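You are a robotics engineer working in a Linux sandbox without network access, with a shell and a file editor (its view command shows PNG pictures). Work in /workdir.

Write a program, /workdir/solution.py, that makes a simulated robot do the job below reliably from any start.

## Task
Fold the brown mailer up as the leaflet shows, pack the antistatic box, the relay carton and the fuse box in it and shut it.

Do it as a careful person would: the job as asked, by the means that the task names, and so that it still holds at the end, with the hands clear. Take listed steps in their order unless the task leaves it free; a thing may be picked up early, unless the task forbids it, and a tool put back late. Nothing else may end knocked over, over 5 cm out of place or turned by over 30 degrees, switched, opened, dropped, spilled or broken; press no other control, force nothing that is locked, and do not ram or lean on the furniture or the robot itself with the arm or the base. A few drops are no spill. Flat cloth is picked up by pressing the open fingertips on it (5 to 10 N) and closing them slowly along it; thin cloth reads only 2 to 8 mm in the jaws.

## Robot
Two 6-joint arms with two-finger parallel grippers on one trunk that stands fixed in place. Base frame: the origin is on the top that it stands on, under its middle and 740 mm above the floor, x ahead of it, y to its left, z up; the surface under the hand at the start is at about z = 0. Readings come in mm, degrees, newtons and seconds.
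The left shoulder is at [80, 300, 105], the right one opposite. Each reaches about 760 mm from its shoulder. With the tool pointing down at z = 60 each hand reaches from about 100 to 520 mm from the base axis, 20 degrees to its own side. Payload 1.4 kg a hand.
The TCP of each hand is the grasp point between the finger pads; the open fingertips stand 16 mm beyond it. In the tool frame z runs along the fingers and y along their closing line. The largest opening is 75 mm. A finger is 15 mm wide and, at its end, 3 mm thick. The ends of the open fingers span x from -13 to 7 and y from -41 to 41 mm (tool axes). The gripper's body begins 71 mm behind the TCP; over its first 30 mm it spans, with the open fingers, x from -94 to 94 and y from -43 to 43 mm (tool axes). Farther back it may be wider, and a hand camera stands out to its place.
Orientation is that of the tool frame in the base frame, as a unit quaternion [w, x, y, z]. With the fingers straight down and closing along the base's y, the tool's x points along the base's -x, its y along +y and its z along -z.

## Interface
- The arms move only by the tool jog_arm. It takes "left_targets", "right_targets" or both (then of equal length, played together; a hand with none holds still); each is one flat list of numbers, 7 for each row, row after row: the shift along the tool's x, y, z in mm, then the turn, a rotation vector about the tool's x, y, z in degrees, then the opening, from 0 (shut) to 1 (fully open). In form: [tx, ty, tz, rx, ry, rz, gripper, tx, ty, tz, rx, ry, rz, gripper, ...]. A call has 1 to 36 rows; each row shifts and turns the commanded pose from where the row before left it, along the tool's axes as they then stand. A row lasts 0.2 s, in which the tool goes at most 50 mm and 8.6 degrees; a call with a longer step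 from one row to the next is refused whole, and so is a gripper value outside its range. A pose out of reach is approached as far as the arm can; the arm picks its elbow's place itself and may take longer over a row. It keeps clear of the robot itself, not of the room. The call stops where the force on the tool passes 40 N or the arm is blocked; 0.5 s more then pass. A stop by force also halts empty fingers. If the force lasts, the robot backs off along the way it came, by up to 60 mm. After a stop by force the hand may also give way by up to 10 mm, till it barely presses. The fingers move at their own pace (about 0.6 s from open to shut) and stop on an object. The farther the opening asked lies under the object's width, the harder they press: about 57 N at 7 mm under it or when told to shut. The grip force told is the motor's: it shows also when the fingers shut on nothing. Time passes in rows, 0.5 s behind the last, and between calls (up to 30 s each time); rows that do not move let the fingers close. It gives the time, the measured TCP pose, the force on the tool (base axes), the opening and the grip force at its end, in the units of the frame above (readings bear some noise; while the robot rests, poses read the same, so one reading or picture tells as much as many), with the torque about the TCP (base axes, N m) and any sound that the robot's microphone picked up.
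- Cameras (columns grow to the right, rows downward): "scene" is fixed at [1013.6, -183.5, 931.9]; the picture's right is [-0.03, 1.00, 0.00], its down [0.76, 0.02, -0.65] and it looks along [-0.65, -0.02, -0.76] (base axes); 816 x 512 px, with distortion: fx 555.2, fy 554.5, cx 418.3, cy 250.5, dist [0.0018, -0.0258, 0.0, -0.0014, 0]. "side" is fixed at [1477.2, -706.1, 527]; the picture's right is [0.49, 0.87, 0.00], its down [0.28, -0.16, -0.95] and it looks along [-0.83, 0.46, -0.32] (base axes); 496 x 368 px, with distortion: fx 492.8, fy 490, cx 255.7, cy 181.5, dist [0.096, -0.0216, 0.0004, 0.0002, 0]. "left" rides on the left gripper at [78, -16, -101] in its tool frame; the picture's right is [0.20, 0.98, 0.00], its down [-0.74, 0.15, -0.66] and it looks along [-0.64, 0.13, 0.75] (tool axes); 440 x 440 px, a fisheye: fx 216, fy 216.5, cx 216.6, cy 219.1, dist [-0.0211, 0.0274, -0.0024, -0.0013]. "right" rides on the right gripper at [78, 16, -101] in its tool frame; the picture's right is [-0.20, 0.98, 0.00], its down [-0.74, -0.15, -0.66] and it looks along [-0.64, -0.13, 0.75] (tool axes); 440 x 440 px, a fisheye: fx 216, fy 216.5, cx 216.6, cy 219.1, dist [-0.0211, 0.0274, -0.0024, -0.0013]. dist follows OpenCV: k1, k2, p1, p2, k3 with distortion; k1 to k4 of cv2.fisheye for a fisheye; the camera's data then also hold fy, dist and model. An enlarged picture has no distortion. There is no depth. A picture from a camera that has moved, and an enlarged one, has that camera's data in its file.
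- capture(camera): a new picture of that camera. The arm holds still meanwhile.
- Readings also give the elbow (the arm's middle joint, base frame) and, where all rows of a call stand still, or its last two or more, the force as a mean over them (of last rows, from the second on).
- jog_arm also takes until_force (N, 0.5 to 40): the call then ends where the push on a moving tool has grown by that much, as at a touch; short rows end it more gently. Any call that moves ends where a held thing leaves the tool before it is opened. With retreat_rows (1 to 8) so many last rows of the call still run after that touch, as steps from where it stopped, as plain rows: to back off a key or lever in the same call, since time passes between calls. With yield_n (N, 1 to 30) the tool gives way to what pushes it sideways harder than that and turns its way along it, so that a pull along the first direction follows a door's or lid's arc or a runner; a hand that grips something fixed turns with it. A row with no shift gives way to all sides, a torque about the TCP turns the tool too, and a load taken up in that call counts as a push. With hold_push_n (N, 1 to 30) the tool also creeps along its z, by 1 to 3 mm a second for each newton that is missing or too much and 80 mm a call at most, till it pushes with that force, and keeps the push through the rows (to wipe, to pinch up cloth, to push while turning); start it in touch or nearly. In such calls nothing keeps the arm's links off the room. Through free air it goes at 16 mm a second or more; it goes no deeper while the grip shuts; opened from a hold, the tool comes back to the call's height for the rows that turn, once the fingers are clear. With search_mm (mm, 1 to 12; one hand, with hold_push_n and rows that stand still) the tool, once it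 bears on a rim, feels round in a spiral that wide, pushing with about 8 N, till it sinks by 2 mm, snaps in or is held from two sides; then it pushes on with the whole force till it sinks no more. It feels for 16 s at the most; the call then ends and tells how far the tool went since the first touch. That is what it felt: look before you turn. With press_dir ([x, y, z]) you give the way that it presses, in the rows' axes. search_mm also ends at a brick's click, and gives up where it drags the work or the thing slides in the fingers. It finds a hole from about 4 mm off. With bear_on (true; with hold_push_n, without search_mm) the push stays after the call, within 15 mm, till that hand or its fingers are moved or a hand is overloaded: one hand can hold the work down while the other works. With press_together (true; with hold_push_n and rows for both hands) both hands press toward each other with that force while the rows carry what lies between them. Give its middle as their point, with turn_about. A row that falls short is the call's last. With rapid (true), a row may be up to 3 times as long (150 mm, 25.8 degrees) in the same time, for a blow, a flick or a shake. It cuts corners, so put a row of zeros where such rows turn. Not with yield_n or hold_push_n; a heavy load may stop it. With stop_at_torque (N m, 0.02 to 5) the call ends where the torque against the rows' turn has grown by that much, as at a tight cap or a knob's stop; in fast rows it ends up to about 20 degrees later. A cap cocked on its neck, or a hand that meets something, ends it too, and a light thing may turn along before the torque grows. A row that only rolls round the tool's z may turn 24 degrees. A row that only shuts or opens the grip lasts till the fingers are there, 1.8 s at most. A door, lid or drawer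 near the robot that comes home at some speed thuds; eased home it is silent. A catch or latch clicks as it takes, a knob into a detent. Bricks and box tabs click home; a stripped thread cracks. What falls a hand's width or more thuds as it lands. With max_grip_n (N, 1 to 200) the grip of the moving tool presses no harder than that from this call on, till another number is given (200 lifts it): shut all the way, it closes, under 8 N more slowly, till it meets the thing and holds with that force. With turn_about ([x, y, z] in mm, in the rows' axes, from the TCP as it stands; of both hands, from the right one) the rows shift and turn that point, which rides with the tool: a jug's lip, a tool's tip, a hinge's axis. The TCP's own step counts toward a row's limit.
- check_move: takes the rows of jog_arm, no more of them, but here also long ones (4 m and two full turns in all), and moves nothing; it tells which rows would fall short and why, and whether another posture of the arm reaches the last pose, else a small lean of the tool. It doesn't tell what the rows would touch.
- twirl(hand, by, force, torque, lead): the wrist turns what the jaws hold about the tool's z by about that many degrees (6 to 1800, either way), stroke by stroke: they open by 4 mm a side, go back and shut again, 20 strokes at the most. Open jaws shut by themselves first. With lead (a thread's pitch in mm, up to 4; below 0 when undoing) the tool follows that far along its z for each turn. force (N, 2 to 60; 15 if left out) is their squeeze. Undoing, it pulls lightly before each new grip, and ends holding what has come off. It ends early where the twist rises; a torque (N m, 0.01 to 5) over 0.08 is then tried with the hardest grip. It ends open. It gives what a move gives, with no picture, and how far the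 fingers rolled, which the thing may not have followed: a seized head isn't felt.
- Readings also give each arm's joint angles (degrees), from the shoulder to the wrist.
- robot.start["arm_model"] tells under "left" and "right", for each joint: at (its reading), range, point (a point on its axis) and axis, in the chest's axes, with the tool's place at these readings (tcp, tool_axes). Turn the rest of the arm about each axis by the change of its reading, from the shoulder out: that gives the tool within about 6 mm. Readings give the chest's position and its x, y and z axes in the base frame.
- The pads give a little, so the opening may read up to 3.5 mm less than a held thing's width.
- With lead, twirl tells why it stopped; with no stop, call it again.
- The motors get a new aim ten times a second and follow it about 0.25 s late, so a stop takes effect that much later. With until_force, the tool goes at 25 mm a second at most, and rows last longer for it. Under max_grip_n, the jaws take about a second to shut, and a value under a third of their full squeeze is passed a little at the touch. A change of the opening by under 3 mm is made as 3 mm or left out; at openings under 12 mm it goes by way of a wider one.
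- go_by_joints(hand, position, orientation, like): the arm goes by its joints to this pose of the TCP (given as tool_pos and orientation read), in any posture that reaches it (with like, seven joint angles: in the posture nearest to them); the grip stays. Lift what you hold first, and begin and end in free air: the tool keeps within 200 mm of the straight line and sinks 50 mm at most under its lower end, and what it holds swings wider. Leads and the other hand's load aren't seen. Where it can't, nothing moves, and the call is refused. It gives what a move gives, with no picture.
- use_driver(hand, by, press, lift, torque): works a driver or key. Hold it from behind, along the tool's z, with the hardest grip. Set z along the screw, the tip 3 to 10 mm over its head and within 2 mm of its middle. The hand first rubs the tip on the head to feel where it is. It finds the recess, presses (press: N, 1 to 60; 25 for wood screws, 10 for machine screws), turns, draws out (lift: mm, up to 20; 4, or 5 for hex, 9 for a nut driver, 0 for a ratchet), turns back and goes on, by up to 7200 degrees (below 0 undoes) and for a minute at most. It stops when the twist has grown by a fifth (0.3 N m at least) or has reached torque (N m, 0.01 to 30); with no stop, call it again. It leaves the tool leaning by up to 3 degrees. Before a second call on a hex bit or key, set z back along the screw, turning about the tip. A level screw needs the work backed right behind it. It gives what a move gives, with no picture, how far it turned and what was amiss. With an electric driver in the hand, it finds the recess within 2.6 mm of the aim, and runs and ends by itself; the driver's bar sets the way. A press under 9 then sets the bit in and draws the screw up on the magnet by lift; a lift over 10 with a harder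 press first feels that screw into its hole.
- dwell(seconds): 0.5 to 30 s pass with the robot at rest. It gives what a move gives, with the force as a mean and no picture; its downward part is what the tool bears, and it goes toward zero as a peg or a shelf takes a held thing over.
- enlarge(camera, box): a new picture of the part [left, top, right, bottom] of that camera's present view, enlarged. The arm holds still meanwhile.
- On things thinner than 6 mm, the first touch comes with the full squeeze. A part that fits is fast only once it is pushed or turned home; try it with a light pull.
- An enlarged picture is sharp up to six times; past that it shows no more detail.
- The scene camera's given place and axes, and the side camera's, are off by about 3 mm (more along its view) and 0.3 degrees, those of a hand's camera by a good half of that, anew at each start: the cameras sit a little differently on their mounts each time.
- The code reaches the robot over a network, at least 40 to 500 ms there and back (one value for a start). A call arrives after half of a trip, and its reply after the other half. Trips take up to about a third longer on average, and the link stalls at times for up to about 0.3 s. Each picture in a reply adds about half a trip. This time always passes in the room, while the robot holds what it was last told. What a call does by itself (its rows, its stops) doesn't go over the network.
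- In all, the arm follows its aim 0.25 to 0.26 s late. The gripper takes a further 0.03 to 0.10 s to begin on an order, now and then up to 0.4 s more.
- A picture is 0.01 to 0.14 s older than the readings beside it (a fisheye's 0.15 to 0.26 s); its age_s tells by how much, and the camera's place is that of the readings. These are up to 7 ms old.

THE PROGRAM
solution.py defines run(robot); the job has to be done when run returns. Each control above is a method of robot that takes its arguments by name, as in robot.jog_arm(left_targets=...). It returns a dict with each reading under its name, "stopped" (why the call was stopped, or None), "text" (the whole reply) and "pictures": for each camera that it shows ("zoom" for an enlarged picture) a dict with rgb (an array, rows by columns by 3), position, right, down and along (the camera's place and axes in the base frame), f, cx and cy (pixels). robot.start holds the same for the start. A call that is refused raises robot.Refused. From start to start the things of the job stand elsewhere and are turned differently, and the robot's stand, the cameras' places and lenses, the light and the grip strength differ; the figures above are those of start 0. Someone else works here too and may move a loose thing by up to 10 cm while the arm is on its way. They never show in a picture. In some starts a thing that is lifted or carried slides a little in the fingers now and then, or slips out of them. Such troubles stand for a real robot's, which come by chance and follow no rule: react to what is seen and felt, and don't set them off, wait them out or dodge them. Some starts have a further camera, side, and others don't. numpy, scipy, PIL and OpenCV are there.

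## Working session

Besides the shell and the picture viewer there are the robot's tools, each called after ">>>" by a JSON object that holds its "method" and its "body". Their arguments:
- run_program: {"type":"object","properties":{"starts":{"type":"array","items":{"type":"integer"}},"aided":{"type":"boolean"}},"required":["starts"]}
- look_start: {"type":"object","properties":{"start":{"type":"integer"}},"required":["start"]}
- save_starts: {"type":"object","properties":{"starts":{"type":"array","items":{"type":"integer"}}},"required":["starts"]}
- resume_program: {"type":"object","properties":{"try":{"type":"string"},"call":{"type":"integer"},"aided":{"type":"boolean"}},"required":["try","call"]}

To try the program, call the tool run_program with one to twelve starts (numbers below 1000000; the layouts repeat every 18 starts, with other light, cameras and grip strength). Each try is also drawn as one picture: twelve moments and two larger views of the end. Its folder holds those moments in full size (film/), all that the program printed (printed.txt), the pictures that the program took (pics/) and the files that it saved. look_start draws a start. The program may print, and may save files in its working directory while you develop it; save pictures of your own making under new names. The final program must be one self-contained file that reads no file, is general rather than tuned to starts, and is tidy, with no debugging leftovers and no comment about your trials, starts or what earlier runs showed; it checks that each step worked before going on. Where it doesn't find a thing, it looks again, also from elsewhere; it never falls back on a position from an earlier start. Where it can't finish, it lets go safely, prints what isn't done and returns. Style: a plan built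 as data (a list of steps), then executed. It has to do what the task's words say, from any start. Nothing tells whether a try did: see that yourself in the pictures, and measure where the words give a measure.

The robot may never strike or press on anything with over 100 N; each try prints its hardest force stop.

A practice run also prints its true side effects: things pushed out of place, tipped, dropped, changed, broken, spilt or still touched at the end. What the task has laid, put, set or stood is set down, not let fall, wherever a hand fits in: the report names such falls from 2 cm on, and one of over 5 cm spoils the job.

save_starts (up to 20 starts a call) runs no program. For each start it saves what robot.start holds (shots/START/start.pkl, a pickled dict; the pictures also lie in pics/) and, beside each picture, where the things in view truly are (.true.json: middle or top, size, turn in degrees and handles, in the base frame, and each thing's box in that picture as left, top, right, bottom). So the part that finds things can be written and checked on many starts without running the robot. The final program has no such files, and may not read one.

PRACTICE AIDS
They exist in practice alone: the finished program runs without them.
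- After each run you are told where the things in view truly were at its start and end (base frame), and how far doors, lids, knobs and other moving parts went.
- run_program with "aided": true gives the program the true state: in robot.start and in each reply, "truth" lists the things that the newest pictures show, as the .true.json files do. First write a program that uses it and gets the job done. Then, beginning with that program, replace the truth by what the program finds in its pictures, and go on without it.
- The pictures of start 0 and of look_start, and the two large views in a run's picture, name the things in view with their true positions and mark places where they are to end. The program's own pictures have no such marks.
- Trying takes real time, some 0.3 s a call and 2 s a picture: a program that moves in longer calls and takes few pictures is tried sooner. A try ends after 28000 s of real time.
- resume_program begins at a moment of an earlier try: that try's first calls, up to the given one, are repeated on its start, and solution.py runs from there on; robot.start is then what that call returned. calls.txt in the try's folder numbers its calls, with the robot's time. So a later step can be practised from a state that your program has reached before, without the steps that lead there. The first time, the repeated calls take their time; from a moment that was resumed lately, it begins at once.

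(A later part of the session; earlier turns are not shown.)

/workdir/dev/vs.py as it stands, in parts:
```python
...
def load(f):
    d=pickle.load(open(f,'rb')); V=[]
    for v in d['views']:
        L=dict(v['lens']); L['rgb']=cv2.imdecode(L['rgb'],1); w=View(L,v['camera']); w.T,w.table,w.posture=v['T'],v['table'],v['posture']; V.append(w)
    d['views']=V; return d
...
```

```bash
cd /workdir; cat > dev/t30.py <<'E'
import sys,pickle,glob; sys.path.insert(0,'/workdir/dev')
import numpy as np
for s in sys.argv[1:]:
    print('==',s)
    fs=sorted(glob.glob(f'/workdir/runs/{s}/look*.pkl')+glob.glob(f'/workdir/runs/{s}/probe*.pkl'),key=lambda f:int(''.join(c for c in f.split('/')[-1] if c.isdigit())))
    for f in fs:
        d=pickle.load(open(f,'rb'))
        if d['kind'] not in('look','probe'): continue
        if not any(w in d['step'] for w in('front wall','push the','ear','side')): continue
        A=d['A']; g=lambda k:f"{A.get(k,0):.0f}{'' if k in d['fresh'] else '?'}"
        print(f.split('/')[-1][:-4],d['step'][:22].ljust(22),d.get('tag',''),'F',g('front'),'B',g('back'),'L',g('lid'),'| -: FE',g('front ear-'),'BE',g('back ear-'),'O',g('outer-'),'| +: FE',g('front ear+'),'BE',g('back ear+'),'O',g('outer+'))
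E
python3 dev/t30.py 065_start24 065_start19 065_start18 065_start22 065_start23 065_start27 065_start28 | awk '/==/{n=0} {n++; if(n<=9) print}'
```

```text
== 065_start24
look10 draw the mailer near    F 1? B 80? L -21 | -: FE 0 BE -39 O -0 | +: FE 1 BE -39 O 0
look11 pry up the front wall   F 4 B 82 L -21? | -: FE 0 BE -39 O 0 | +: FE 1 BE -39 O 0
look12 pry up the front wall   F 13 B 82 L -21? | -: FE 0 BE -39 O 0 | +: FE 1 BE -39 O 0
look13 raise the front wall    F 90 B 83 L -21 | -: FE -38 BE -39 O 0 | +: FE -38 BE -39 O 0
look14 push the mailer out     F 90? B 83? L -21? | -: FE -38 BE -39 O 0 | +: FE -38 BE -39 O -0
look15 fold a back ear in      F 90 B 82 L -21 | -: FE -38 BE 86 O 0 | +: FE -38 BE -38 O 0
look16 fold a front ear in     F 82 B 82 L -21 | -: FE 81 BE 86 O 0 | +: FE -38 BE -38 O 0
look17 pry up a side panel     F 82? B 82? L -21? | -: FE 80 BE 86 O 0 | +: FE -38 BE -38? O 0
== 065_start19
look10 draw the mailer near    F 0? B 85? L -21 | -: FE 0 BE -38 O -0 | +: FE 1 BE -38 O -0
look11 draw the mailer near    F 0? B 85? L -21? | -: FE 0 BE -38 O -0 | +: FE 1 BE -38 O -0
look12 pry up the front wall   F 12 B 82 L -21 | -: FE 0 BE -38? O 0 | +: FE 1 BE -38 O 0
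look13 raise the front wall    F 85 B 82 L -21 | -: FE -13 BE -38 O 0 | +: FE -13 BE -38 O 0
look14 push the mailer out     F 84 B 82? L -21? | -: FE -13 BE -38 O -0 | +: FE -13 BE -38 O -0
look15 fold a back ear in      F 84 B 82 L -21 | -: FE -13 BE 90 O 0 | +: FE -13 BE -38 O 0
look16 fold a front ear in     F 71 B 82 L -21 | -: FE 83 BE 90 O 0 | +: FE -13 BE -38 O 0
look17 pry up a side panel     F 71? B 82? L -21? | -: FE 83 BE 89 O 0 | +: FE -13 BE -38? O 0
== 065_start18
look08 draw the mailer near    F 0? B 84? L -21? | -: FE 1 BE -36 O -0 | +: FE 0 BE -36 O -0
look09 pry up the front wall   F 12 B 82 L -19 | -: FE 1 BE -36 O 0 | +: FE 0 BE -36? O 0
look10 raise the front wall    F 88 B 82 L -19 | -: FE -31 BE -36 O 0 | +: FE -31 BE -36 O 0
look11 push the mailer out     F 88? B 82? L -19? | -: FE -31 BE -36 O -0 | +: FE -31 BE -36 O -0
look12 fold a back ear in      F 88 B 82 L -20 | -: FE -31 BE -36 O 0 | +: FE -31 BE 90 O 0
look13 fold a front ear in     F 81 B 82 L -20 | -: FE -31 BE -36 O 0 | +: FE 81 BE 90 O 0
look14 roll a side wall over   F 77 B 85 L -19 | -: FE -24 BE -36 O -0 | +: FE 80 BE 90 O 50
look15 roll a side wall over   F 81 B 80 L -19 | -: FE -24 BE -36 O 0 | +: FE 80 BE 90 O 50
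== 065_start22
look12 draw the mailer near    F 0? B 84? L -20 | -: FE 1 BE -36 O -0 | +: FE 0 BE -36 O -0
look13 pry up the front wall   F 11 B 82 L -20? | -: FE 1 BE -36 O 0 | +: FE 0 BE -36 O 0
look14 raise the front wall    F 86 B 82 L -21 | -: FE -15 BE -36 O 0 | +: FE -15 BE -36 O 0
look15 push the mailer out     F 86? B 82? L -21? | -: FE -15 BE -36 O -0 | +: FE -15 BE -36 O -0
look16 fold a back ear in      F 85 B 82 L -21 | -: FE -15 BE -36 O 0 | +: FE -15 BE 89 O 0
look17 fold a front ear in     F 73 B 82 L -21 | -: FE -15 BE -36 O 0 | +: FE 82 BE 89 O 0
look18 roll a side wall over   F 76 B 82 L -21 | -: FE -15 BE -35 O -0 | +: FE 82 BE 89 O 52
look19 roll a side wall over   F 76 B 82 L -20 | -: FE -15 BE -35 O 0 | +: FE 82 BE 89 O 52
== 065_start23
look12 draw the mailer near    F 0? B 78? L -18 | -: FE 1 BE -33 O -0 | +: FE 0 BE -33 O -0
look13 draw the mailer near    F 0? B 78? L -18? | -: FE 1 BE -33 O -0 | +: FE 0 BE -33 O -0
look14 pry up the front wall   F 12 B 81 L -18? | -: FE 1 BE -33 O 0 | +: FE 0 BE -33 O 0
look15 raise the front wall    F 84 B 82 L -18 | -: FE -12 BE -33 O 0 | +: FE -12 BE -33 O 0
look16 push the mailer out     F 84? B 82? L -18? | -: FE -12 BE -33 O -0 | +: FE -12 BE -33 O -0
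look17 fold a back ear in      F 84 B 81 L -19 | -: FE -12 BE -33 O 0 | +: FE -12 BE 89 O 0
look18 fold a front ear in     F 70 B 81 L -19 | -: FE -12 BE -33 O 0 | +: FE 84 BE 89 O 0
look19 roll a side wall over   F 75 B 81 L -18 | -: FE -12 BE -32 O 0 | +: FE 83 BE 89 O 52
== 065_start27
look10 draw the mailer near    F 0? B 83? L -18 | -: FE 1 BE -35 O -0 | +: FE 0 BE -36 O -0
look11 draw the mailer near    F 0? B 83? L -18? | -: FE 1 BE -35 O -0 | +: FE 0 BE -36 O -0
look12 pry up the front wall   F 11 B 82 L -18 | -: FE 1 BE -35 O 0 | +: FE 0 BE -36? O 0
look13 raise the front wall    F 85 B 82 L -18 | -: FE -13 BE -35 O 0 | +: FE -13 BE -35 O 0
look14 push the mailer out     F 85? B 82? L -18? | -: FE -13 BE -35 O -0 | +: FE -13 BE -35 O -0
look15 fold a back ear in      F 84 B 82 L -18 | -: FE -13 BE -35 O 0 | +: FE -13 BE 88 O 0
look16 fold a front ear in     F 70 B 82 L -18 | -: FE -12 BE -35 O 0 | +: FE 84 BE 88 O 0
look17 roll a side wall over   F 76 B 82 L -18 | -: FE -12 BE -34 O 0 | +: FE 84 BE 88 O 54
== 065_start28
look10 draw the mailer near    F 0? B 84? L -21 | -: FE 0 BE -37 O -0 | +: FE 1 BE -37 O -0
look11 draw the mailer near    F 0? B 84? L -21? | -: FE 0 BE -37 O -0 | +: FE 1 BE -36 O -0
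look12 pry up the front wall   F 12 B 82 L -21 | -: FE 0 BE -36 O 0 | +: FE 1 BE -36 O 0
look13 raise the front wall    F 84 B 82 L -21 | -: FE -11 BE -36 O 0 | +: FE -11 BE -36 O 0
look14 push the mailer out     F 84 B 82? L -21? | -: FE -11 BE -36 O -0 | +: FE -11 BE -36 O -0
look15 fold a back ear in      F 84 B 82 L -21 | -: FE -11 BE 90 O 0 | +: FE -11 BE -36 O 0
look16 fold a front ear in     F 68 B 82 L -21 | -: FE 84 BE 90 O 0 | +: FE -11 BE -36 O 0
look17 pry up a side panel     F 68? B 82? L -21? | -: FE 84 BE 90 O 0 | +: FE -11 BE -36 O 0
```

```bash
cd /workdir; for s in 18 22 23 27 28; do echo == $s; awk '/^#12 /{p=1} p' runs/065_start$s/out.txt | grep -v 'ear -\?[0-9]* c\|raise [1-7]' | sed 's/ W[+-]=[-0-9]*//g' | cut -c1-190 | head -9; done; grep -n "def close" -A42 dev/steps.py | head -70
```

```text
== 18
#12 roll a side wall over and lock it c230 t=469
   . in c235 l(224,-6,17) e(6,0,-4) o0.0 g42 I+=9 t+=9 O+=7 (-0.3,0.7,0.2)
   . raise 95 c241 l(99,-6,104) e(-0,-0,-2) o0.0 g41 I+=6 FE+=90 t+=7 O+=90 (-0.3,0.7,0.2)
   . again c244 l(107,-5,69) e(5,1,-2) o31.7 g0 F114.1,-5.0,55.2/99.0,-5.5,83.1 I+=6 FE+=107 t+=11 O+=93 BE+=111 (-0.3,0.7,0.2)
   . over 81 c245 l(105,-6,68) e(0,0,-0) o32.0 g0 F115.4,-5.5,56.3/93.8,-5.7,79.9 I+=9 FE+=113 t+=27 O+=93 BE+=120 (-0.3,0.7,0.2)
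   . over 76 c246 l(102,-6,64) e(-1,0,-1) o32.2 g1 F113.9,-5.8,53.2/89.2,-5.9,73.8 I+=9 FE+=112 t+=52 O+=93 BE+=120 (-0.3,0.7,0.2)
   . over 69 c247 l(101,-6,59) e(-0,0,0) o32.2 g2 F114.7,-6.0,50.4/88.0,-5.9,68.3 I+=9 FE+=107 t+=74 O+=93 BE+=111 (-0.3,0.7,0.2)
   . over 58 c248 l(102,-6,60) e(-0,0,10) o32.2 g1 F116.1,-5.9,52.4/87.7,-5.9,67.6 I+=9 FE+=108 t+=75 O+=93 BE+=111 (-0.3,0.7,0.2)
   . over 45 c249 l(102,-5,63) e(5,1,22) o32.0 g0 F117.5,-5.4,58.9/86.6,-5.5,67.3 I+=11 FE+=108 t+=75 O+=93 BE+=111 (-0.3,0.7,0.2)
== 22
#12 roll a side wall over and lock it c280 t=492
   . in c289 l(222,-9,20) e(4,-3,-0) o0.0 g35 O+=3 t+=14 I+=14 (-0.2,1.9,0.1)
   . raise 95 c295 l(96,-6,107) e(-4,-0,1) o0.0 g36 FE+=93 O+=91 t+=9 I+=7 BE+=96 (-1.2,1.8,0.1)
   . again c298 l(102,-5,72) e(0,1,2) o31.7 g0 F109.0,-4.8,58.5/94.1,-5.1,86.5 FE+=106 O+=95 t+=14 I+=9 BE+=136 (-1.2,1.8,0.1)
   . over 81 c299 l(96,-5,69) e(-3,1,1) o32.0 g0 F106.8,-5.4,57.3/84.9,-5.4,80.6 FE+=110 O+=96 t+=38 I+=10 BE+=146 (-1.2,1.8,0.1)
   . over 76 c300 l(95,-6,66) e(2,0,1) o32.0 g0 F107.6,-6.0,56.3/82.6,-5.9,76.2 FE+=111 O+=96 t+=50 I+=10 BE+=146 (-1.2,1.8,0.1)
   . over 69 c301 l(96,-6,66) e(1,-0,7) o32.3 g0 F109.5,-6.2,57.2/82.5,-6.1,75.1 FE+=112 O+=96 t+=52 I+=12 BE+=147 (-1.2,1.8,0.1)
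   . over 58 c302 l(96,-6,66) e(-1,-0,16) o32.3 g1 F110.7,-6.4,58.5/82.2,-6.3,73.6 FE+=113 O+=96 t+=52 I+=14 BE+=148 (-1.2,1.8,0.1)
   . over 45 c303 l(96,-6,69) e(4,0,28) o31.7 g0 F111.2,-5.8,64.5/80.6,-5.9,72.8 FE+=115 O+=97 t+=53 I+=17 BE+=149 (-1.2,1.8,0.1)
== 23
#12 roll a side wall over and lock it c276 t=519
   . in c285 l(224,-9,19) e(7,-3,-2) o0.0 g38 O+=3 t+=13 I+=13 (0.4,-0.2,0.3)
   . raise 95 c291 l(98,-6,106) e(-1,0,0) o0.0 g38 BE+=98 FE+=93 O+=91 t+=8 I+=6 (0.4,-0.2,0.3)
   . again c294 l(104,-5,71) e(2,1,1) o32.0 g0 F111.1,-4.4,57.3/96.1,-4.9,85.6 BE+=137 FE+=105 O+=95 t+=12 I+=8 (0.4,-0.2,0.3)
   . over 81 c295 l(100,-5,70) e(-1,1,1) o32.0 g0 F110.7,-4.7,58.0/89.0,-4.8,81.4 BE+=148 FE+=109 O+=97 t+=30 I+=10 (0.4,-0.2,0.3)
   . over 76 c296 l(98,-5,67) e(1,1,2) o32.3 g1 F110.6,-5.1,56.8/85.7,-5.2,77.3 BE+=148 FE+=112 O+=97 t+=46 I+=10 (0.4,-0.2,0.3)
   . over 69 c297 l(99,-5,66) e(1,1,7) o32.3 g1 F112.1,-5.1,57.3/85.4,-5.2,75.4 BE+=148 FE+=115 O+=97 t+=52 I+=10 (0.4,-0.2,0.3)
   . over 58 c298 l(99,-5,66) e(-1,1,16) o32.3 g1 F113.1,-5.0,58.7/84.7,-5.1,74.0 BE+=150 FE+=116 O+=97 t+=53 I+=11 (0.4,-0.2,0.3)
   . over 45 c299 l(98,-5,69) e(4,1,28) o32.0 g0 F113.7,-4.6,64.7/82.9,-4.8,73.4 BE+=150 FE+=118 O+=98 t+=54 I+=12 (0.4,-0.2,0.3)
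== 27
#12 roll a side wall over and lock it c267 t=472
   . in c275 l(226,-8,18) e(8,-2,-2) o0.0 g40 O+=4 t+=12 I+=11 T=0 (-0.6,0.7,-1.0)
   . raise 95 c281 l(98,-8,106) e(-1,-2,0) o0.0 g40 FE+=93 O+=91 t+=8 I+=7 BE+=97 T=0 (-0.6,0.7,-1.0)
   . again c284 l(105,-7,70) e(4,-1,-1) o32.0 g0 F112.4,-6.4,55.8/97.4,-7.0,84.0 FE+=104 O+=95 t+=12 I+=7 BE+=139 T=0 (-0.6,0.7,-1.0)
   . over 81 c285 l(102,-7,69) e(-0,-1,1) o32.0 g1 F113.3,-7.0,57.5/91.3,-7.1,80.7 FE+=108 O+=96 t+=27 I+=9 BE+=148 T=0 (-0.6,0.7,-1.0)
   . over 76 c286 l(100,-7,66) e(1,-1,2) o32.0 g1 F112.9,-7.3,56.2/88.1,-7.2,76.4 FE+=111 O+=96 t+=45 I+=9 BE+=148 T=0 (-0.6,0.7,-1.0)
   . over 69 c287 l(101,-8,65) e(1,-2,6) o32.3 g1 F114.4,-7.6,56.1/87.5,-7.6,74.0 FE+=113 O+=96 t+=51 I+=9 BE+=148 T=0 (-0.6,0.7,-1.0)
   . over 58 c288 l(101,-7,65) e(-1,-1,15) o32.3 g1 F115.5,-7.5,57.6/87.1,-7.5,72.9 FE+=115 O+=96 t+=54 I+=9 BE+=149 T=0 (-0.6,0.7,-1.0)
   . over 45 c289 l(100,-7,68) e(4,-1,28) o32.0 g0 F115.8,-7.4,64.1/84.9,-7.4,72.6 FE+=117 O+=97 t+=55 I+=11 BE+=150 T=0 (-0.6,0.7,-1.0)
== 28
#12 roll a side wall over and lock it c280 t=533
   . in c288 r(240,-8,11) e(22,-2,-9) o0.0 g40 I-=16 (2.4,1.2,0.2)
   . raise 95 c294 r(97,-6,121) e(-2,-0,4) o0.0 g40 O-=80 t-=9 I-=27 (2.4,1.2,0.2)
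   . again c297 r(104,-7,72) e(3,-1,1) o31.8 g0 F111.2,-6.7,58.0/96.6,-7.0,86.2 O-=92 BE-=107 FE-=96 t-=8 I-=20 (2.4,1.2,0.2)
   . over 81 c298 r(102,-7,71) e(-0,-1,3) o32.2 g1 F112.5,-6.9,59.4/90.7,-6.8,83.1 O-=94 BE-=131 FE-=101 t-=14 I-=29 (2.4,1.2,0.2)
   . over 76 c299 r(100,-7,68) e(1,-1,4) o32.2 g2 F112.0,-6.9,58.1/87.5,-6.8,78.9 O-=94 BE-=134 FE-=103 t-=25 I-=32 (2.4,1.2,0.2)
   . over 69 c300 r(99,-7,67) e(-1,-1,8) o32.5 g2 F112.4,-6.8,57.3/85.9,-6.7,76.2 O-=94 BE-=133 FE-=104 t-=33 I-=34 (2.4,1.2,0.2)
   . over 58 c301 r(99,-7,66) e(-1,-1,16) o32.5 g2 F113.7,-6.9,58.6/85.2,-6.6,74.3 O-=94 BE-=135 FE-=104 t-=31 I-=43 (2.4,1.2,0.2)
   . over 45 c302 r(100,-6,68) e(5,-0,27) o31.8 g0 F115.1,-6.5,63.4/84.5,-6.5,72.3 O-=95 BE-=139 FE-=104 t-=25 I-=60 (2.4,1.2,0.2)
107:def close(g,h,L0=-16,t0=57):
108-    show='L TF RLW LLW'; V=lambda *a,**k:vee(g,h,*a,**k); o=OTHER[h]; s=SIDE[o]
109-    R=ml(s,0,62,0); tip=np.array([7,0,16.]); P=lambda z,x=101:g.at([s*x,-42,z],R,tip)
110-    T=V(L0,t0,out=15).T
111-    g.move(**{h:[Way(pose(g.W([SIDE[h]*125,0,65]))@T,75,straight=False),pose(g.W([0,0,45]))@T,V(L0,t0,out=15,more=20)],o:[Way(P(110,140),30,straight=False),P(95),P(80)]},still=1); g.settle(h,o,within=2)
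112-    g.move(**{o:[P(71),Way(P(71),force=-15*UP,tip=tip)]},speed=50,still=1); g.tell('hold',o,h,show=show)
113-    for L in(L0,-5,8,20):
114-        g.move(**{h:V(L,t0,b=37,more=10,out=-2,turn=1.2*(L>L0))},speed=50); g.tell(f'lid {L}',h,show=show)
115-    g.look(P=(0,40,110))
116-    for t,D,m in((t0,0,0),(72,2,0),(87,3,0),(102,3.5,-2),(117,4,-4),(120,4,-7)):
117-        follow(g,h,V(17,t,b=37,down=D,turn=0.6,more=m)); g.tell(f'fold {t}',h,show=show)
118-    for L in(26,35,43):
119-        follow(g,h,V(L,120,b=37,down=3,turn=0.6,more=-7),0.4); g.tell(f'lid {L}',h,show=show)
120-    T=g.arm[o].true(); g.move(**{o:[T,pose(g.W([s*50,0,40]))@T]}); g.tell('free',h,show=show)
121-    for L in(52,61,70):
122-        follow(g,h,V(L,120,b=37,down=3*(70-L)/30,turn=0.6,more=-7),0.4); g.tell(f'lid {L}',h,show=show)
123-    g.look(P=(0,20,90))
124-    a=g.arm[h]; R=a.fk(a.goal)[:3,:3]; sg=np.sign(R[:,1]@g.W([0,1,0])); fin=lambda op:np.array([7,sg*op/2,16]); p=apply(a.fk(a.goal),fin(a.grip)); R1=g.M[:3,:3]@ml(SIDE[h],0,55,0)
125-    for op,k in((38,.3),(52,.6),(70,1)):
126-        follow(g,h,Way(at(p,blend(pose(R=R),pose(R=R1),k)[:3,:3],fin(op)),op,-0.5*UP,fin(op)),0.3); g.tell(f'open {op}',h,show=show)
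127-    for z in(90,80,71):
128-        follow(g,h,Way(at([*p[:2],z],R1,fin(70)),70,-2*UP,fin(70)),0.6); g.tell(f'down {z}',h,show=show)
129-    g.move(**{h:Way(at([*p[:2],70],R1,fin(70)),70,-10*UP,fin(70))},still=3); g.tell('press',h,show=show); g.look(P=(0,20,60))
130-    a.trim*=0; g.letgo(h); g.robot.dwell(seconds=5); g.look(P=(0,20,60))
```

```bash
cd /workdir; for s in 18 19 20 21 22 23 24 25 26 27 28 29; do echo == $s; awk '/^#/{st=$0} /^   \. /{last=$0} /NOTE.*stopped/{print substr(st,1,26) " | " substr(last,6,48) " | " substr($0,8,62) }' runs/065_start$s/out.txt | head -6; done; cat src/track.py
```

```text
== 18
#12 roll a side wall over  | over 45 c259 l(95,-4,56) e(-9,2,15) o32.5 g2 F11 | c278 stopped in row 6 (right hand): the force on the tool pass
#12 roll a side wall over  | in c305 l(92,-5,20) e(-11,1,-0) o32.0 g1 F108.4, | c306 stopped in row 1 (right hand): the force on the tool pass
== 19
#12 roll a side wall over  | over 45 c306 r(107,-6,70) e(4,0,29) o32.2 g0 F12 | c325 stopped in row 5 (left hand): the force on the tool passe
#12 roll a side wall over  | in c371 r(93,-7,17) e(-11,-1,-3) o32.2 g1 F108.8 | c372 stopped in row 1 (left hand): the force on the tool passe
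== 20
#3 pry up a lid wing c101  | pry down c104 l(-135,206,4) e(-2,-1,3) o66.5 g0  | c105 stopped in row 1 (left hand): the force on the tool passe
== 21
== 22
#12 roll a side wall over  | over 45 c313 l(96,-6,62) e(6,-0,21) o32.0 g0 F11 | c332 stopped in row 5 (right hand): the force on the tool pass
#12 roll a side wall over  | down c366 l(106,-7,13) e(0,-1,1) o9.0 g9 F=83 FE | c368 stopped in row 3 (right hand): the force on the tool pass
== 23
#12 roll a side wall over  | over 45 c309 l(103,-5,67) e(5,1,26) o32.0 g0 F11 | c328 stopped in row 6 (right hand): the force on the tool pass
#12 roll a side wall over  | down c369 l(106,-8,18) e(1,-2,6) o8.8 g14 F=83 F | c371 stopped in row 3 (right hand): the force on the tool pass
== 24
#23 shut the lid c590 t=11 | down 71 c666 r(0,-63,80) e(-1,-1,4) o69.6 g0 F0. | c679 stopped in row 8 (left hand): the force on the tool passe
#23 shut the lid c590 t=11 | down 71 c666 r(0,-63,80) e(-1,-1,4) o69.6 g0 F0. | c697 stopped in row 2 (left hand): the force on the tool passe
#23 shut the lid c590 t=11 | down 71 c666 r(0,-63,80) e(-1,-1,4) o69.6 g0 F0. | c711 stopped in row 18 (left hand): the force on the tool pass
#23 shut the lid c590 t=11 | down 71 c666 r(0,-63,80) e(-1,-1,4) o69.6 g0 F0. | c729 stopped in row 7 (left hand): the arm was blocked (hand o
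== 25
== 26
#6 pry up the front wall c | pry shut c159 r(57,-109,-4) e(-3,-2,-5) o56.9 g8 | c160 stopped in row 3 (right hand): the force on the tool pass
== 27
#3 pry up a lid wing c92 t | pry down c94 r(-134,209,5) e(-0,2,4) o66.6 g0 F- | c95 stopped in row 1 (right hand): the force on the tool passe
#12 roll a side wall over  | over 45 c299 l(105,-8,69) e(3,-2,28) o32.0 g0 F1 | c314 stopped in row 18 (right hand): the force on the tool pas
#12 roll a side wall over  | over 45 c347 l(104,-5,63) e(5,1,22) o32.3 g1 F12 | c366 stopped in row 6 (right hand): the force on the tool pass
== 28
#12 roll a side wall over  | over 45 c312 r(102,-6,66) e(1,-0,26) o32.2 g1 F1 | c331 stopped in row 6 (left hand): the force on the tool passe
#12 roll a side wall over  | over 45 c367 r(95,-7,57) e(-3,-1,17) o31.1 g3 F1 | c386 stopped in row 5 (left hand): the force on the tool passe
#12 roll a side wall over  | in c462 r(91,-10,19) e(-11,-4,-1) o32.5 g3 F107. | c463 stopped in row 1 (left hand): the force on the tool passe
== 29
#6 pry up the front wall c | pry 10 c213 r(56,-108,7) e(-2,2,-1) o56.5 g11 F5 | c214 stopped in row 3 (right hand): the force on the tool pass
from sight import *


# ---------------------------------------------------------------- following the mailer as it is folded

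CREASES = [name for name in PANELS if name != "base"]
SWING = {"front": (0, 130), "back": (0, 130), "lid": (-60, 100), "tuck": (-30, 110), "outer": (0, 110), "inner": (-12, 100),
         "front ear": (-80, 140), "back ear": (-80, 140), "wing": (-30, 130)}
SCANNED = [crease for crease in CREASES if crease.rstrip("+-") in SWING]


def build_edges():
    """Points along every panel's edges (panel, place, way out), and every panel as a set of half planes."""
    owners, points, normals, planes = [], [], [], np.zeros((len(PANELS), 12, 3))
    for i, (*_, outline) in enumerate(PANELS.values()):
        outline = outline[::int(np.sign(cv2.contourArea(outline.astype(np.float32), True)))]
        p, n = along(outline, 8)
        owners, points, normals = owners + [i] * len(p), points + list(p), normals + list(n)
        hull = cv2.convexHull(outline.astype(np.float32))[:, 0]
        for k, (a, b) in enumerate(zip(hull, np.roll(hull, -1, 0))):
            out = unit((b - a)[::-1] * (1, -1))
            planes[i, k] = *out, -out @ a
    return np.array(owners), lifted(np.array(points), 1.5), lifted(np.array(normals)), planes


def hangs_on(panel, crease):
    return panel == crease or (panel != "base" and hangs_on(PANELS[panel][0], crease))


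OWNER, SPOT, OUT, HALF_PLANES = build_edges()
MOVES = {crease: np.array([hangs_on(panel, crease) for panel in PANELS])[OWNER] for crease in PANELS}


def frames(angles):
    return np.array([frame(panel, angles) for panel in PANELS])


def first_hit(F, eye, points):
    """How far (mm) the first panel on the line of sight through each point lies behind it; below 0 before it."""
    rays, origins = (points - eye) @ F[:, :3, :3], np.einsum("pi,pij->pj", eye - F[:, :3, 3], F[:, :3, :3])
    share = (1.5 - origins[:, 2:]) / (rays[..., 2] + 1e-9)
    hits = origins[:, None, :2] + share[..., None] * rays[..., :2]
    inside = (HALF_PLANES[..., :2] @ hits.transpose(0, 2, 1) + HALF_PLANES[..., 2:]).max(1) <= 0
    share = np.where(inside & (share > 0), share, np.inf)
    first = share.argmin(0), np.arange(len(points))
    return (share[first] - 1) * (np.abs(rays[..., 2][first]) + 1e-9)


class Contour:
    """Those of the chosen edge points that stand out from what is behind them, for a view from T (mailer frame)."""

    def __init__(self, view, T, F, chosen):
        self.view, self.T = view, T
        index, eye = np.flatnonzero(chosen), self.T[:3, 3]
        R = F[OWNER[index], :3, :3]
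        middle = np.einsum("nij,nj->ni", R, SPOT[index]) + F[OWNER[index], :3, 3]
        out, face = np.einsum("nij,nj->ni", R, OUT[index]), R[..., 2]
        across = np.cross(np.cross(face, out), middle - eye)
        across *= (np.sign((across * out).sum(1)) / (np.linalg.norm(across, axis=1) + 1e-9))[:, None]
        points = middle + 1.5 * np.sign((across * face).sum(1, keepdims=True)) * face
        beside, upon = first_hit(F, eye, np.r_[points + 2 * across, middle - out]).reshape(2, -1)
        keep = (beside > 6) & (upon > -1) & view.holds(view.project(points, self.T), 6)
        self.index, self.points, self.across, self.open = index[keep], points[keep], across[keep], np.isinf(beside[keep])
        self.broad = (across * out).sum(1)[keep] > 0.15

    def profile(self, offsets):
        """What the picture shows at these distances (mm) outside each point."""
        pixels = self.view.project(self.points[:, None] + np.array(offsets)[:, None] * self.across[:, None], self.T)
        return (sample(image, pixels) for image in self.view.maps)

    def support(self):
        """For each point, how much the picture speaks for an edge there (up to 1) or against it (down to -1)."""
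        if not len(self.points):
            return np.zeros(0)
        shade, card, table = self.profile((-6.0, -3.0, 3.0, 6.0))
        step = np.linalg.norm(np.diff(shade, axis=1), axis=-1) @ (-1, 1, -1)
        return self.broad * (card[:, 1] * np.where(self.open, 1 - 1.7 * card[:, 2], np.clip(14 * step - 0.4, -0.5, 0.8)) - table[:, 1])

    def match(self, reach):
        """For each point, how far outside it (mm) the picture's edge lies, and whether there is one."""
        if not len(self.points):
            return np.zeros(0), np.zeros(0, bool)
        steps = np.arange(-reach - 3, reach + 3.1, 0.5)
        shade, card, _ = self.profile(steps)
        strength = np.linalg.norm(gaussian_filter1d(shade, 2, axis=1, order=1), axis=-1)
        strength = strength[:, 6:-6] - 0.5 * (strength[:, :-12] + strength[:, 12:])
        peaks = (strength >= np.roll(strength, 1, 1)) & (strength >= np.roll(strength, -1, 1)) & (strength > 0.005)
        peaks &= (card[:, :-12] > 0.5) & ((card[:, 12:] < 0.5) == self.open[:, None])
        worth = peaks * np.minimum(strength, 0.02) * (1 - 0.7 * np.abs(steps[6:-6]) / reach)
        return steps[6 + worth.argmax(1)], worth.max(1) > 0


def is_rolled(angles, side):
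    """Whether a side wall stands folded double."""
    return angles["outer" + side] > 70 and angles["top" + side] + angles["inner" + side] > 135


def is_hidden(angles, crease):
    return "ear" in crease and is_rolled(angles, crease[-1])


def bent(angles, crease, angle):
    """The angles with one crease changed; a side wall's narrow top bends along with its inner wall."""
    top = {"top" + crease[-1]: max(angle - 18, 0)} if crease.startswith("inner") else {}
    return {**angles, crease: angle, **top}


class Fit:
    """The mailer's pose and creases, and small corrections of the cameras' places, fitted to a set of views."""

    def __init__(self, eyes, views, M, angles):
        self.eyes, self.views, self.M, self.angles = eyes, views, M, dict(angles)
        self.errors = {view.camera: np.zeros(6) for view in views}
        self.places = [view.T for view in views]

    def contours(self, angles, chosen):
        F = frames(angles)
        return [Contour(view, inv(self.M) @ T, F, chosen) for view, T in zip(self.views, self.places)]

    def support(self, angles, crease="base"):
        return np.concatenate([c.support() for c in self.contours(angles, MOVES[crease])])

    def find_pose(self, chosen, reach, step):
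        """Try poses within `reach` mm for the one at which the chosen edges best part card from the rest."""
        shifts, turns = np.arange(-reach, reach + 1, step), np.arange(-reach, reach + 1, step) / 3
        grid = lifted(np.stack(np.meshgrid(shifts, shifts), -1).reshape(-1, 2))
        scores = np.zeros((len(turns), len(grid))) - 0.02 * (np.linalg.norm(grid, axis=1) + 3 * np.abs(turns)[:, None])
        for c in self.contours(self.angles, chosen):
            points, across = c.points[c.open][::2], c.across[c.open][::2]
            for score, turn in zip(scores, turns if len(points) else ()):
                inside, outside = (c.view.project((points + s * 0.6 * step * across) @ rot([0, 0, turn]).T + grid[:, None], c.T) for s in (-1, 1))
                score += (sample(c.view.maps[1], inside) * (1 - sample(c.view.maps[1], outside)) * c.view.holds(outside)).sum(1)
        turn, shift = np.unravel_index(np.argmax(scores), scores.shape)
        self.M = self.M @ place(*grid[shift, :2], turns[turn])

    def scan(self, angles, crease):
        """The angles with this crease where the views best support the panels that hang on it."""
        if is_hidden(angles, crease):
            return {**angles, crease: 90.0}
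        low, high = SWING[crease.rstrip("+-")]
        tries = [bent(angles, crease, a) for a in np.arange(low, high + 1, 4.0)] + [angles]
        return max(tries, key=lambda a: self.support(a, crease).sum() + 3 * (a is angles))

    def refine(self, loose, reaches):
        """Least squares on the edges' offsets; every unknown is a screw motion of the edge points."""
        start, moved = self.angles, np.zeros(3)
        spread = np.r_[30, 30, 10, [15 if c in loose else 2.5 for c in CREASES],
                       np.concatenate([(0.25, 0.25, 0.3, 0.8, 0.8, 0.8) if v.camera in HANDS else (0.08, 0.08, 0.08, 1, 1, 2) for v in self.views])]
        for reach in reaches:
            F, rows, offsets = frames(self.angles), [], []
            hinges = [(F[i + 1, :3, :3] @ (PANELS[c][2][1], -PANELS[c][2][0], 0), apply(F[i + 1], (*PANELS[c][1], 1.5))) for i, c in enumerate(CREASES)]
            for k, c in enumerate(self.contours(self.angles, MOVES["base"])):
                offset, found = c.match(reach)
                turning = lambda axis, p: np.radians((np.cross(axis, c.points - p) * c.across).sum(1))
                J = np.zeros((len(offset), len(spread)))
                J[:, :3 + len(CREASES)] = np.transpose([*c.across.T[:2], turning(UP, 0), *[turning(*hinge) * MOVES[crease][c.index] for hinge, crease in zip(hinges, CREASES)]])
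                if c.view.camera in HANDS:
                    _, P, A = self.eyes.rig.arm[c.view.camera].chain(c.view.posture[0] + self.eyes.errors[c.view.camera][6:])
                    camera = [turning(a, p) for a, p in zip(A @ self.M[:3, :3], apply(inv(self.M), P))]
                else:
                    camera = [turning(a, c.T[:3, 3]) for a in c.T[:3, :3].T] + [c.across @ a for a in c.T[:3, :3].T]
                J[:, 3 + len(CREASES) + 6 * k:][:, :6] = -np.transpose(camera)
                rows, offsets = rows + [J[found]], offsets + [offset[found]]
            J, offsets, x = np.vstack(rows), np.concatenate(offsets), np.zeros(len(spread))
            so_far = np.r_[moved, [self.angles[c] - start[c] for c in CREASES], np.concatenate(list(self.errors.values()))]
            for scale in (reach, reach / 3, max(reach / 6, 0.8)):
                weights = 0.3 / (1 + ((offsets - J @ x) / scale) ** 2)
                information = (J.T * weights) @ J + np.diag(spread ** -2.0)
                x = np.linalg.solve(information, (J.T * weights) @ offsets - so_far / spread ** 2)
            moved, self.M = moved + x[:3], self.M @ place(*x[:3])
            self.angles = {c: 90.0 if is_hidden(self.angles, c) else self.angles[c] + d for c, d in zip(CREASES, x[3:])}
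            for k, (view, d) in enumerate(zip(self.views, x[3 + len(CREASES):].reshape(-1, 6))):
                error = self.errors[view.camera] = self.errors[view.camera] + d
                self.places[k] = (self.eyes.true_place(view, self.eyes.errors[view.camera] + np.r_[np.zeros(6), error])
                                  if view.camera in HANDS else view.T @ nudge(np.roll(error, 3)))

    def solve(self, expected, doubtful, search):
        """Scan the `doubtful` creases, both as they were and as `expected`, then any other that doesn't fit."""
        if search:
            steady = MOVES["base"] & ~np.any([MOVES[c] for c in doubtful], axis=0)
            self.find_pose(steady, 96, 12)
            self.find_pose(steady, 12, 4)
        guesses, loose = [self.angles] + [{**self.angles, **expected}] * bool(expected), set(doubtful)
        for crease in filter(loose.__contains__, SCANNED):
            guesses = [self.scan(angles, crease) for angles in guesses]
        self.angles = max(guesses, key=lambda angles: self.support(angles).sum())
        self.refine(loose, (9, 6, 4))
        for crease in SCANNED:
            support = self.support(self.angles, crease)
            if support.sum() < 0.4 * np.abs(support).sum() - 1:
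                self.angles = self.scan(self.angles, crease)
                loose.add(crease)
        self.refine(loose, (5, 3, 3))
        support = self.support(self.angles)
        self.worth, self.share = support.sum(), support.sum() / (np.abs(support).sum() + 30)
        return self


def track(eyes, views, M, angles, expected):
    """The best fit to the views, from the mailer's last known state and the angles that the last step aimed at."""
    for view in views:
        tint = cv2.blur(view.tint, (3, 3)) - view.table
        share = tint @ CARD_TINT / (CARD_TINT @ CARD_TINT)
        card = (share > 0.55) & (share < 4) & (np.abs(tint @ unit(CARD_TINT[::-1] * (-1, 1))) < 0.04 + 0.025 * share)
        table = ~card & (np.linalg.norm(tint, axis=-1) < 0.055)
        view.maps = [m.astype(np.float32) for m in (np.dstack([view.log[..., 1], 1.5 * view.tint]), card, table)]
    best = Fit(eyes, views, M, angles).solve(expected, expected, True)
    flaps = [c for c in CREASES if c[-1] in "+-"]
    for doubtful, search in (({*flaps, *expected}, True), (CREASES, False)):
        if best.share < 0.72:
            best = max(best, Fit(eyes, views, M, angles).solve(expected, doubtful, search), key=lambda fit: fit.worth)
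    return best
```

```bash
cd /workdir; grep -h "left the tool" runs/06*/out.txt | head -3; grep -h "out of reach" runs/0[56]*/out.txt | head -3; cat dev/sim.py; cat dev/t26.py | head -40; cat dev/t21.py
```

```text
  NOTE c302 stopped in row 4 (left hand): the held thing left the tool; the commanded pose is now the measured one
  NOTE c303 stopped in row 4 (left hand): the held thing left the tool; the commanded pose is now the measured one
roll a side wall over and lock it: the arm stopped: stopped in row 4 (left hand): the held thing left the tool; the commanded pose is now the measured one
  NOTE c274 right hand out of reach, approached as far as the arm can: row 3 (row 3: joint 4 at its end (1 is at the shoulder); short by 12.0 mm and 0.0 degrees)
  NOTE c281 left hand out of reach, approached as far as the arm can: row 2 (row 2: joint 4 at its end (1 is at the shoulder); short by 10.0 mm and 1.0 degrees)
  NOTE c283 right hand out of reach, approached as far as the arm can: row 1 (row 1: joint 4 at its end (1 is at the shoulder); short by 9.0 mm and 0.0 degrees)
"""offline: perfect arms and perfect sight; reports clearances with the detailed hull model"""
import sys,time,copy; sys.path[:0]=['/workdir/src']; sys.path.append('/workdir/dev')
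from plan import *; import gt, model
np.set_printoptions(suppress=True,precision=1,linewidth=200)
OLD=lambda A:{k.replace('front ear','fear').replace('back ear','bear'):v for k,v in A.items()}
LOW=[]
class Fake:
    class Refused(Exception): pass
    def __init__(s,n): s.start=gt.start(n); s.t=0; s.width=2
    def jog_arm(s,**kw):
        r=dict(stopped=None,text='')
        for h in HANDS:
            if h+'_targets' in kw:
                R=np.reshape(kw[h+'_targets'],(-1,7)); n=len(R)
                if np.linalg.norm(R[:,:3],axis=1).max()>50 or np.linalg.norm(R[:,3:6],axis=1).max()>8.6: print('  ROW TOO LONG',np.linalg.norm(R[:,:3],axis=1).max(),np.linalg.norm(R[:,3:6],axis=1).max())
            a=s.job.rig.arm[h]; q=a.goal-a.offset; T=a.fk(q); x,y,z,w=Rotation.from_matrix(T[:3,:3]).as_quat()
            r.update({h+'_tool_pos':list(T[:3,3]),h+'_orientation':[w,x,y,z],h+'_joint angles':list(np.insert(q,2,0)),h+'_opening':max(a.grip,s.width),h+'_finger_force':14})
        s.t+=0.2*n+0.6; return r
class Sim(Job):
    def __init__(s,n,report=True,jitter=0):
        f=Fake(n); f.job=s; Job.__init__(s,f); s.n=n; s.packing=False; s.report=report; s.trace={h:[] for h in HANDS}; s.count=0; s.tag=''; s.jit=jitter
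        for h in HANDS:
            def row(q,bend,a=s.rig.arm[h],h=h): s.trace[h].append((q,a.grip)); return Arm.row(a,q,bend)
            s.rig.arm[h].row=row
        s.rig.move=s.move; s.eyes.capture=lambda c:s.v; s.eyes.enlarge=lambda *a:None; s.eyes.calibrate=lambda v,M:s.M
        s.v=s.eyes.view('scene',f.start['pictures']['scene']); s.T=gt.truth(n)
    def spot(s,item,views,z=0,near=None):
        if item.T is None: x,y,z,a=s.T[item.name]; item.T=place(x+s.jit*np.random.randn(),y+s.jit*np.random.randn(),a)
        return True
    def side(s,h): Job.side(s,h); s.locks[h.side]=2
    def pick(s,item,*a): s.rig.robot.width=item.size[1]; Job.pick(s,item,*a)
    def put(s,*a): Job.put(s,*a); s.rig.robot.width=2
    def measure(s,views,expected): s.angles.update(expected); return True
    def look(s,expected=None): s.angles.update(expected or {}); Job.look(s,expected)
    def note(s,tag,*a):
        s.tag=tag; w=tag.split(); k=a[0].side if a else ''
        if w[0]=='tuck': s.angles['tuck']=min(57,int(w[1]))
        if w[0]=='start': s.angles['wing'+k]=35
        if w[0]=='pinch' and s.stage==2: s.angles['lid']=-15
        if w[0]=='wing': s.angles['wing'+k]=min(90,int(w[1])+30)
        if w[0]=='front' and w[1]!='ear': s.angles['front']=min(90,int(w[1])+5)
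        if w[1:2]==['ear']: s.angles[w[0]+' ear'+k]=min(77,int(w[2])+10)
        if w[0]=='back' and w[1]!='ear': s.angles.update(back=int(w[1]),lid=int(w[2]))
        if w[0]=='lid' and len(w)>1: s.angles['lid']=int(w[1])
        if w[0]=='raise': s.angles['outer'+k]=50
        if w[0]=='in': s.rig.robot.width=8.5
        if w[0]=='again': s.angles.update({'outer'+k:90,'top'+k:80,'inner'+k:100})
    def move(s,**kw):
        for h in HANDS: s.trace[h].clear()
        Rig.move(s.rig,**kw); s.count+=1
        if not s.report or s.M is None: return
        A=s.rig.arm; n=max(map(len,s.trace.values())); I=sorted({*range(0,n,2),n-1}); P={h:{i:model.parts(h,*(s.trace[h][i] if s.trace[h] else (A[h].goal,A[h].grip))) for i in I} for h in HANDS}
        for h in HANDS:
            if h not in kw: continue
            LOW.extend((s.stage,*p,s.count) for i in I for nm,H,T in P[h][i] if nm not in('foot','upper') for p in model.tf(T,H.P) if p[2]<27 and s.stage>=0 and not s.packing)
            free=any(not w.straight for w in kw[h]); o=[]; other=P['left' if h=='right' else 'right']; shape=OLD(s.angles)
            for name,fn,lim in(('card',lambda i:model.card(P[h][i],s.M,shape,skip=('tipP','tipM')),8 if free else 0),('floor',lambda i:model.floor(P[h][i]),10),('own',lambda i:model.own(P[h][i]),25),('other',lambda i:model.gap(P[h][i],other[i]+model.MAST),22)):
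                v,i=min((fn(i),i) for i in I)
                if v[0]<lim: o.append(f'{name}{v}@{i+1}/{n}')
            w=kw[h][-1]
            if w.T is not None:
                F=A[h].fk(A[h].goal); e=np.linalg.norm(rotvec((inv(w.T)@F)[:3,:3])); d=np.linalg.norm(apply(F,w.tip)-apply(w.T,w.tip))
                if e>5 or d>1.5: o.append(f'off {e:.0f}deg {d:.0f}mm q={A[h].goal.round()}')
            if o: print(f'  [{s.count} {s.tag}]',h[0],'FREE' if free else '',' '.join(o).replace("'",''))
import job as JOB
FB=JOB.find_blank
def play(n,first=0,last=99,report=True,jitter=0):
    JOB.find_blank=FB; j=Sim(n,report and first==0,jitter); j.survey(); P=make_plan(j); JOB.find_blank=lambda v:(None,0)
    for i,st in enumerate(P[:last+1]):
        j.report=report and i>=first; j.rig.robot.width=60 if st.act is pry else 2; j.tag=''; j.packing=st.name.startswith('pack')
        if j.report: print(i,st.name,f't={j.rig.robot.t:.0f}')
        carry_out(j,st)
    return j
if __name__=='__main__': play(*map(int,sys.argv[1:]))
from sim import *
import model,itertools
j=play(1,99,1,report=False); j.stage=2; j.M=j.places[2]
A={**j.angles,'back':89,'front':90,**{c+k:v for k in '+-' for c,v in {**LOCKED,'front ear':90,'back ear':90}.items()}}
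for h in (j.near,j.far):
  for lid in (-28,-15,0):
    for tilt,x,y in ((90,132,238),(75,132,234),(60,134,230)):
        o=[]
        for w,up in ((0,45),(0,0),(40,0),(80,0),(100,0),(120,0),(135,0)):
            T=frame('wing+',{'back':89,'lid':lid,'wing+':w})@at((x,y-14,1.5),axes((-cos(tilt),-sin(tilt),0),(-1,0,0)))@pose((0,0,-up))
            W=h.way(T); q=h.arm.posture(W.T); P=model.parts(h.name,q,50 if up else 3)
            B={**A,'lid':lid,'wing'+h.side:w}
            o.append(f"m{h.arm.miss(q,W.T):.0f} c{model.card(P,j.M,OLD(B),skip=(),names=[n for n in model.PAN if n!='wing'+h.side])[0]} s{q[1]:.0f} o{min(model.own(P)[0],model.gap(P,model.MAST)[0])}")
        print(h.name[0],lid,tilt,' | '.join(o))
"""offline test of the tracker: t21.py RUN:START[:N,N] ..."""
from vs import *
def overlay(v,T,M,A,z=2):
    im=cv2.resize(v.lens['rgb'][...,::-1].copy(),None,fx=z,fy=z,interpolation=cv2.INTER_CUBIC)
    c=Contour(v,inv(M)@T,frames(A),MOVES['base'])
    for p,o in zip(v.project(c.points,c.T),c.support()): cv2.circle(im,tuple(int(x) for x in (p+.5)*z-.5),1,(0,0,255) if o<-.2 else (0,255,0) if o>.3 else (255,255,0),-1)
    return im
_c={}
def job_of(r,s,d):
    k=(r,s,1 if d['step'].startswith(('slide the blank','set the')) else 3)
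    if k not in _c:
        _c.clear(); fs=sorted(glob.glob(f'/workdir/runs/{r}_start{s}/step*.pkl')); f=f'/workdir/runs/{r}_start{s}/step{k[2]:02d}.pkl'
        _c[k]=pickle.load(open(f if f in fs else fs[0],'rb')); _c[k].eyes.sightings=[]
    return _c[k]
if __name__=='__main__':
  rows=[]; quiet='q' in sys.argv; noside='n' in sys.argv; chain='c' in sys.argv
  for a in [a for a in sys.argv[1:] if ':' in a]:
    r,s,*ns=a.split(':'); last=None
    for f in sorted(glob.glob(f'/workdir/runs/{r}_start{s}/look*.pkl')):
        n=int(f[-6:-4])
        if ns and str(n) not in ns[0].split(','): continue
        d=load(f)
        if d['kind']!='look': continue
        j=job_of(r,s,d); V=[v for v in d['views'] if not(noside and v.camera=='side')]
        for v in V:
            if v.camera in HANDS: v.T=j.eyes.true_place(v,j.eyes.errors[v.camera])
        t0=time.process_time(); t=track(j.eyes,V,d['M'],last if chain and last else d['angles'],d.get('expected',{})); q=t.share; dt=time.process_time()-t0; last=t.angles
        tips=''
        for h in HANDS:
            arm=j.rig.arm[h]; qq=d['q'][h][0]+j.eyes.errors[h][6:]
            tips+=' '+h[0]+'('+f0(apply(inv(t.M)@arm.fk(qq+t.errors[h]),TIP)-apply(inv(d['true'])@arm.fk(qq),TIP))+')'
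        bad=[c for c in CREASES if abs(t.angles[c]-d['A'].get(c,0))>(6 if quiet else 3.5)]
        if not quiet or bad or q<0.6:
            print(f"{r}:{s}:{n} {d['step'][:14]:14} q{q:.2f} {dt:.1f}s {j.off(d['true'],t.M)}{tips}",*[f"{short(c)}={t.angles[c]:.0f}[{d['A'].get(c,0):.0f}{'' if c in d['fresh'] else '?'}]" for c in bad])
        if ns: rows.append(sheet([overlay(v,T,t.M,t.angles,2)[:(560 if v.camera in HANDS else None)] for v,T in zip(V[:3],t.places)],400))
  if rows: cv2.imwrite('/workdir/out/m1.png',stack(rows))
```

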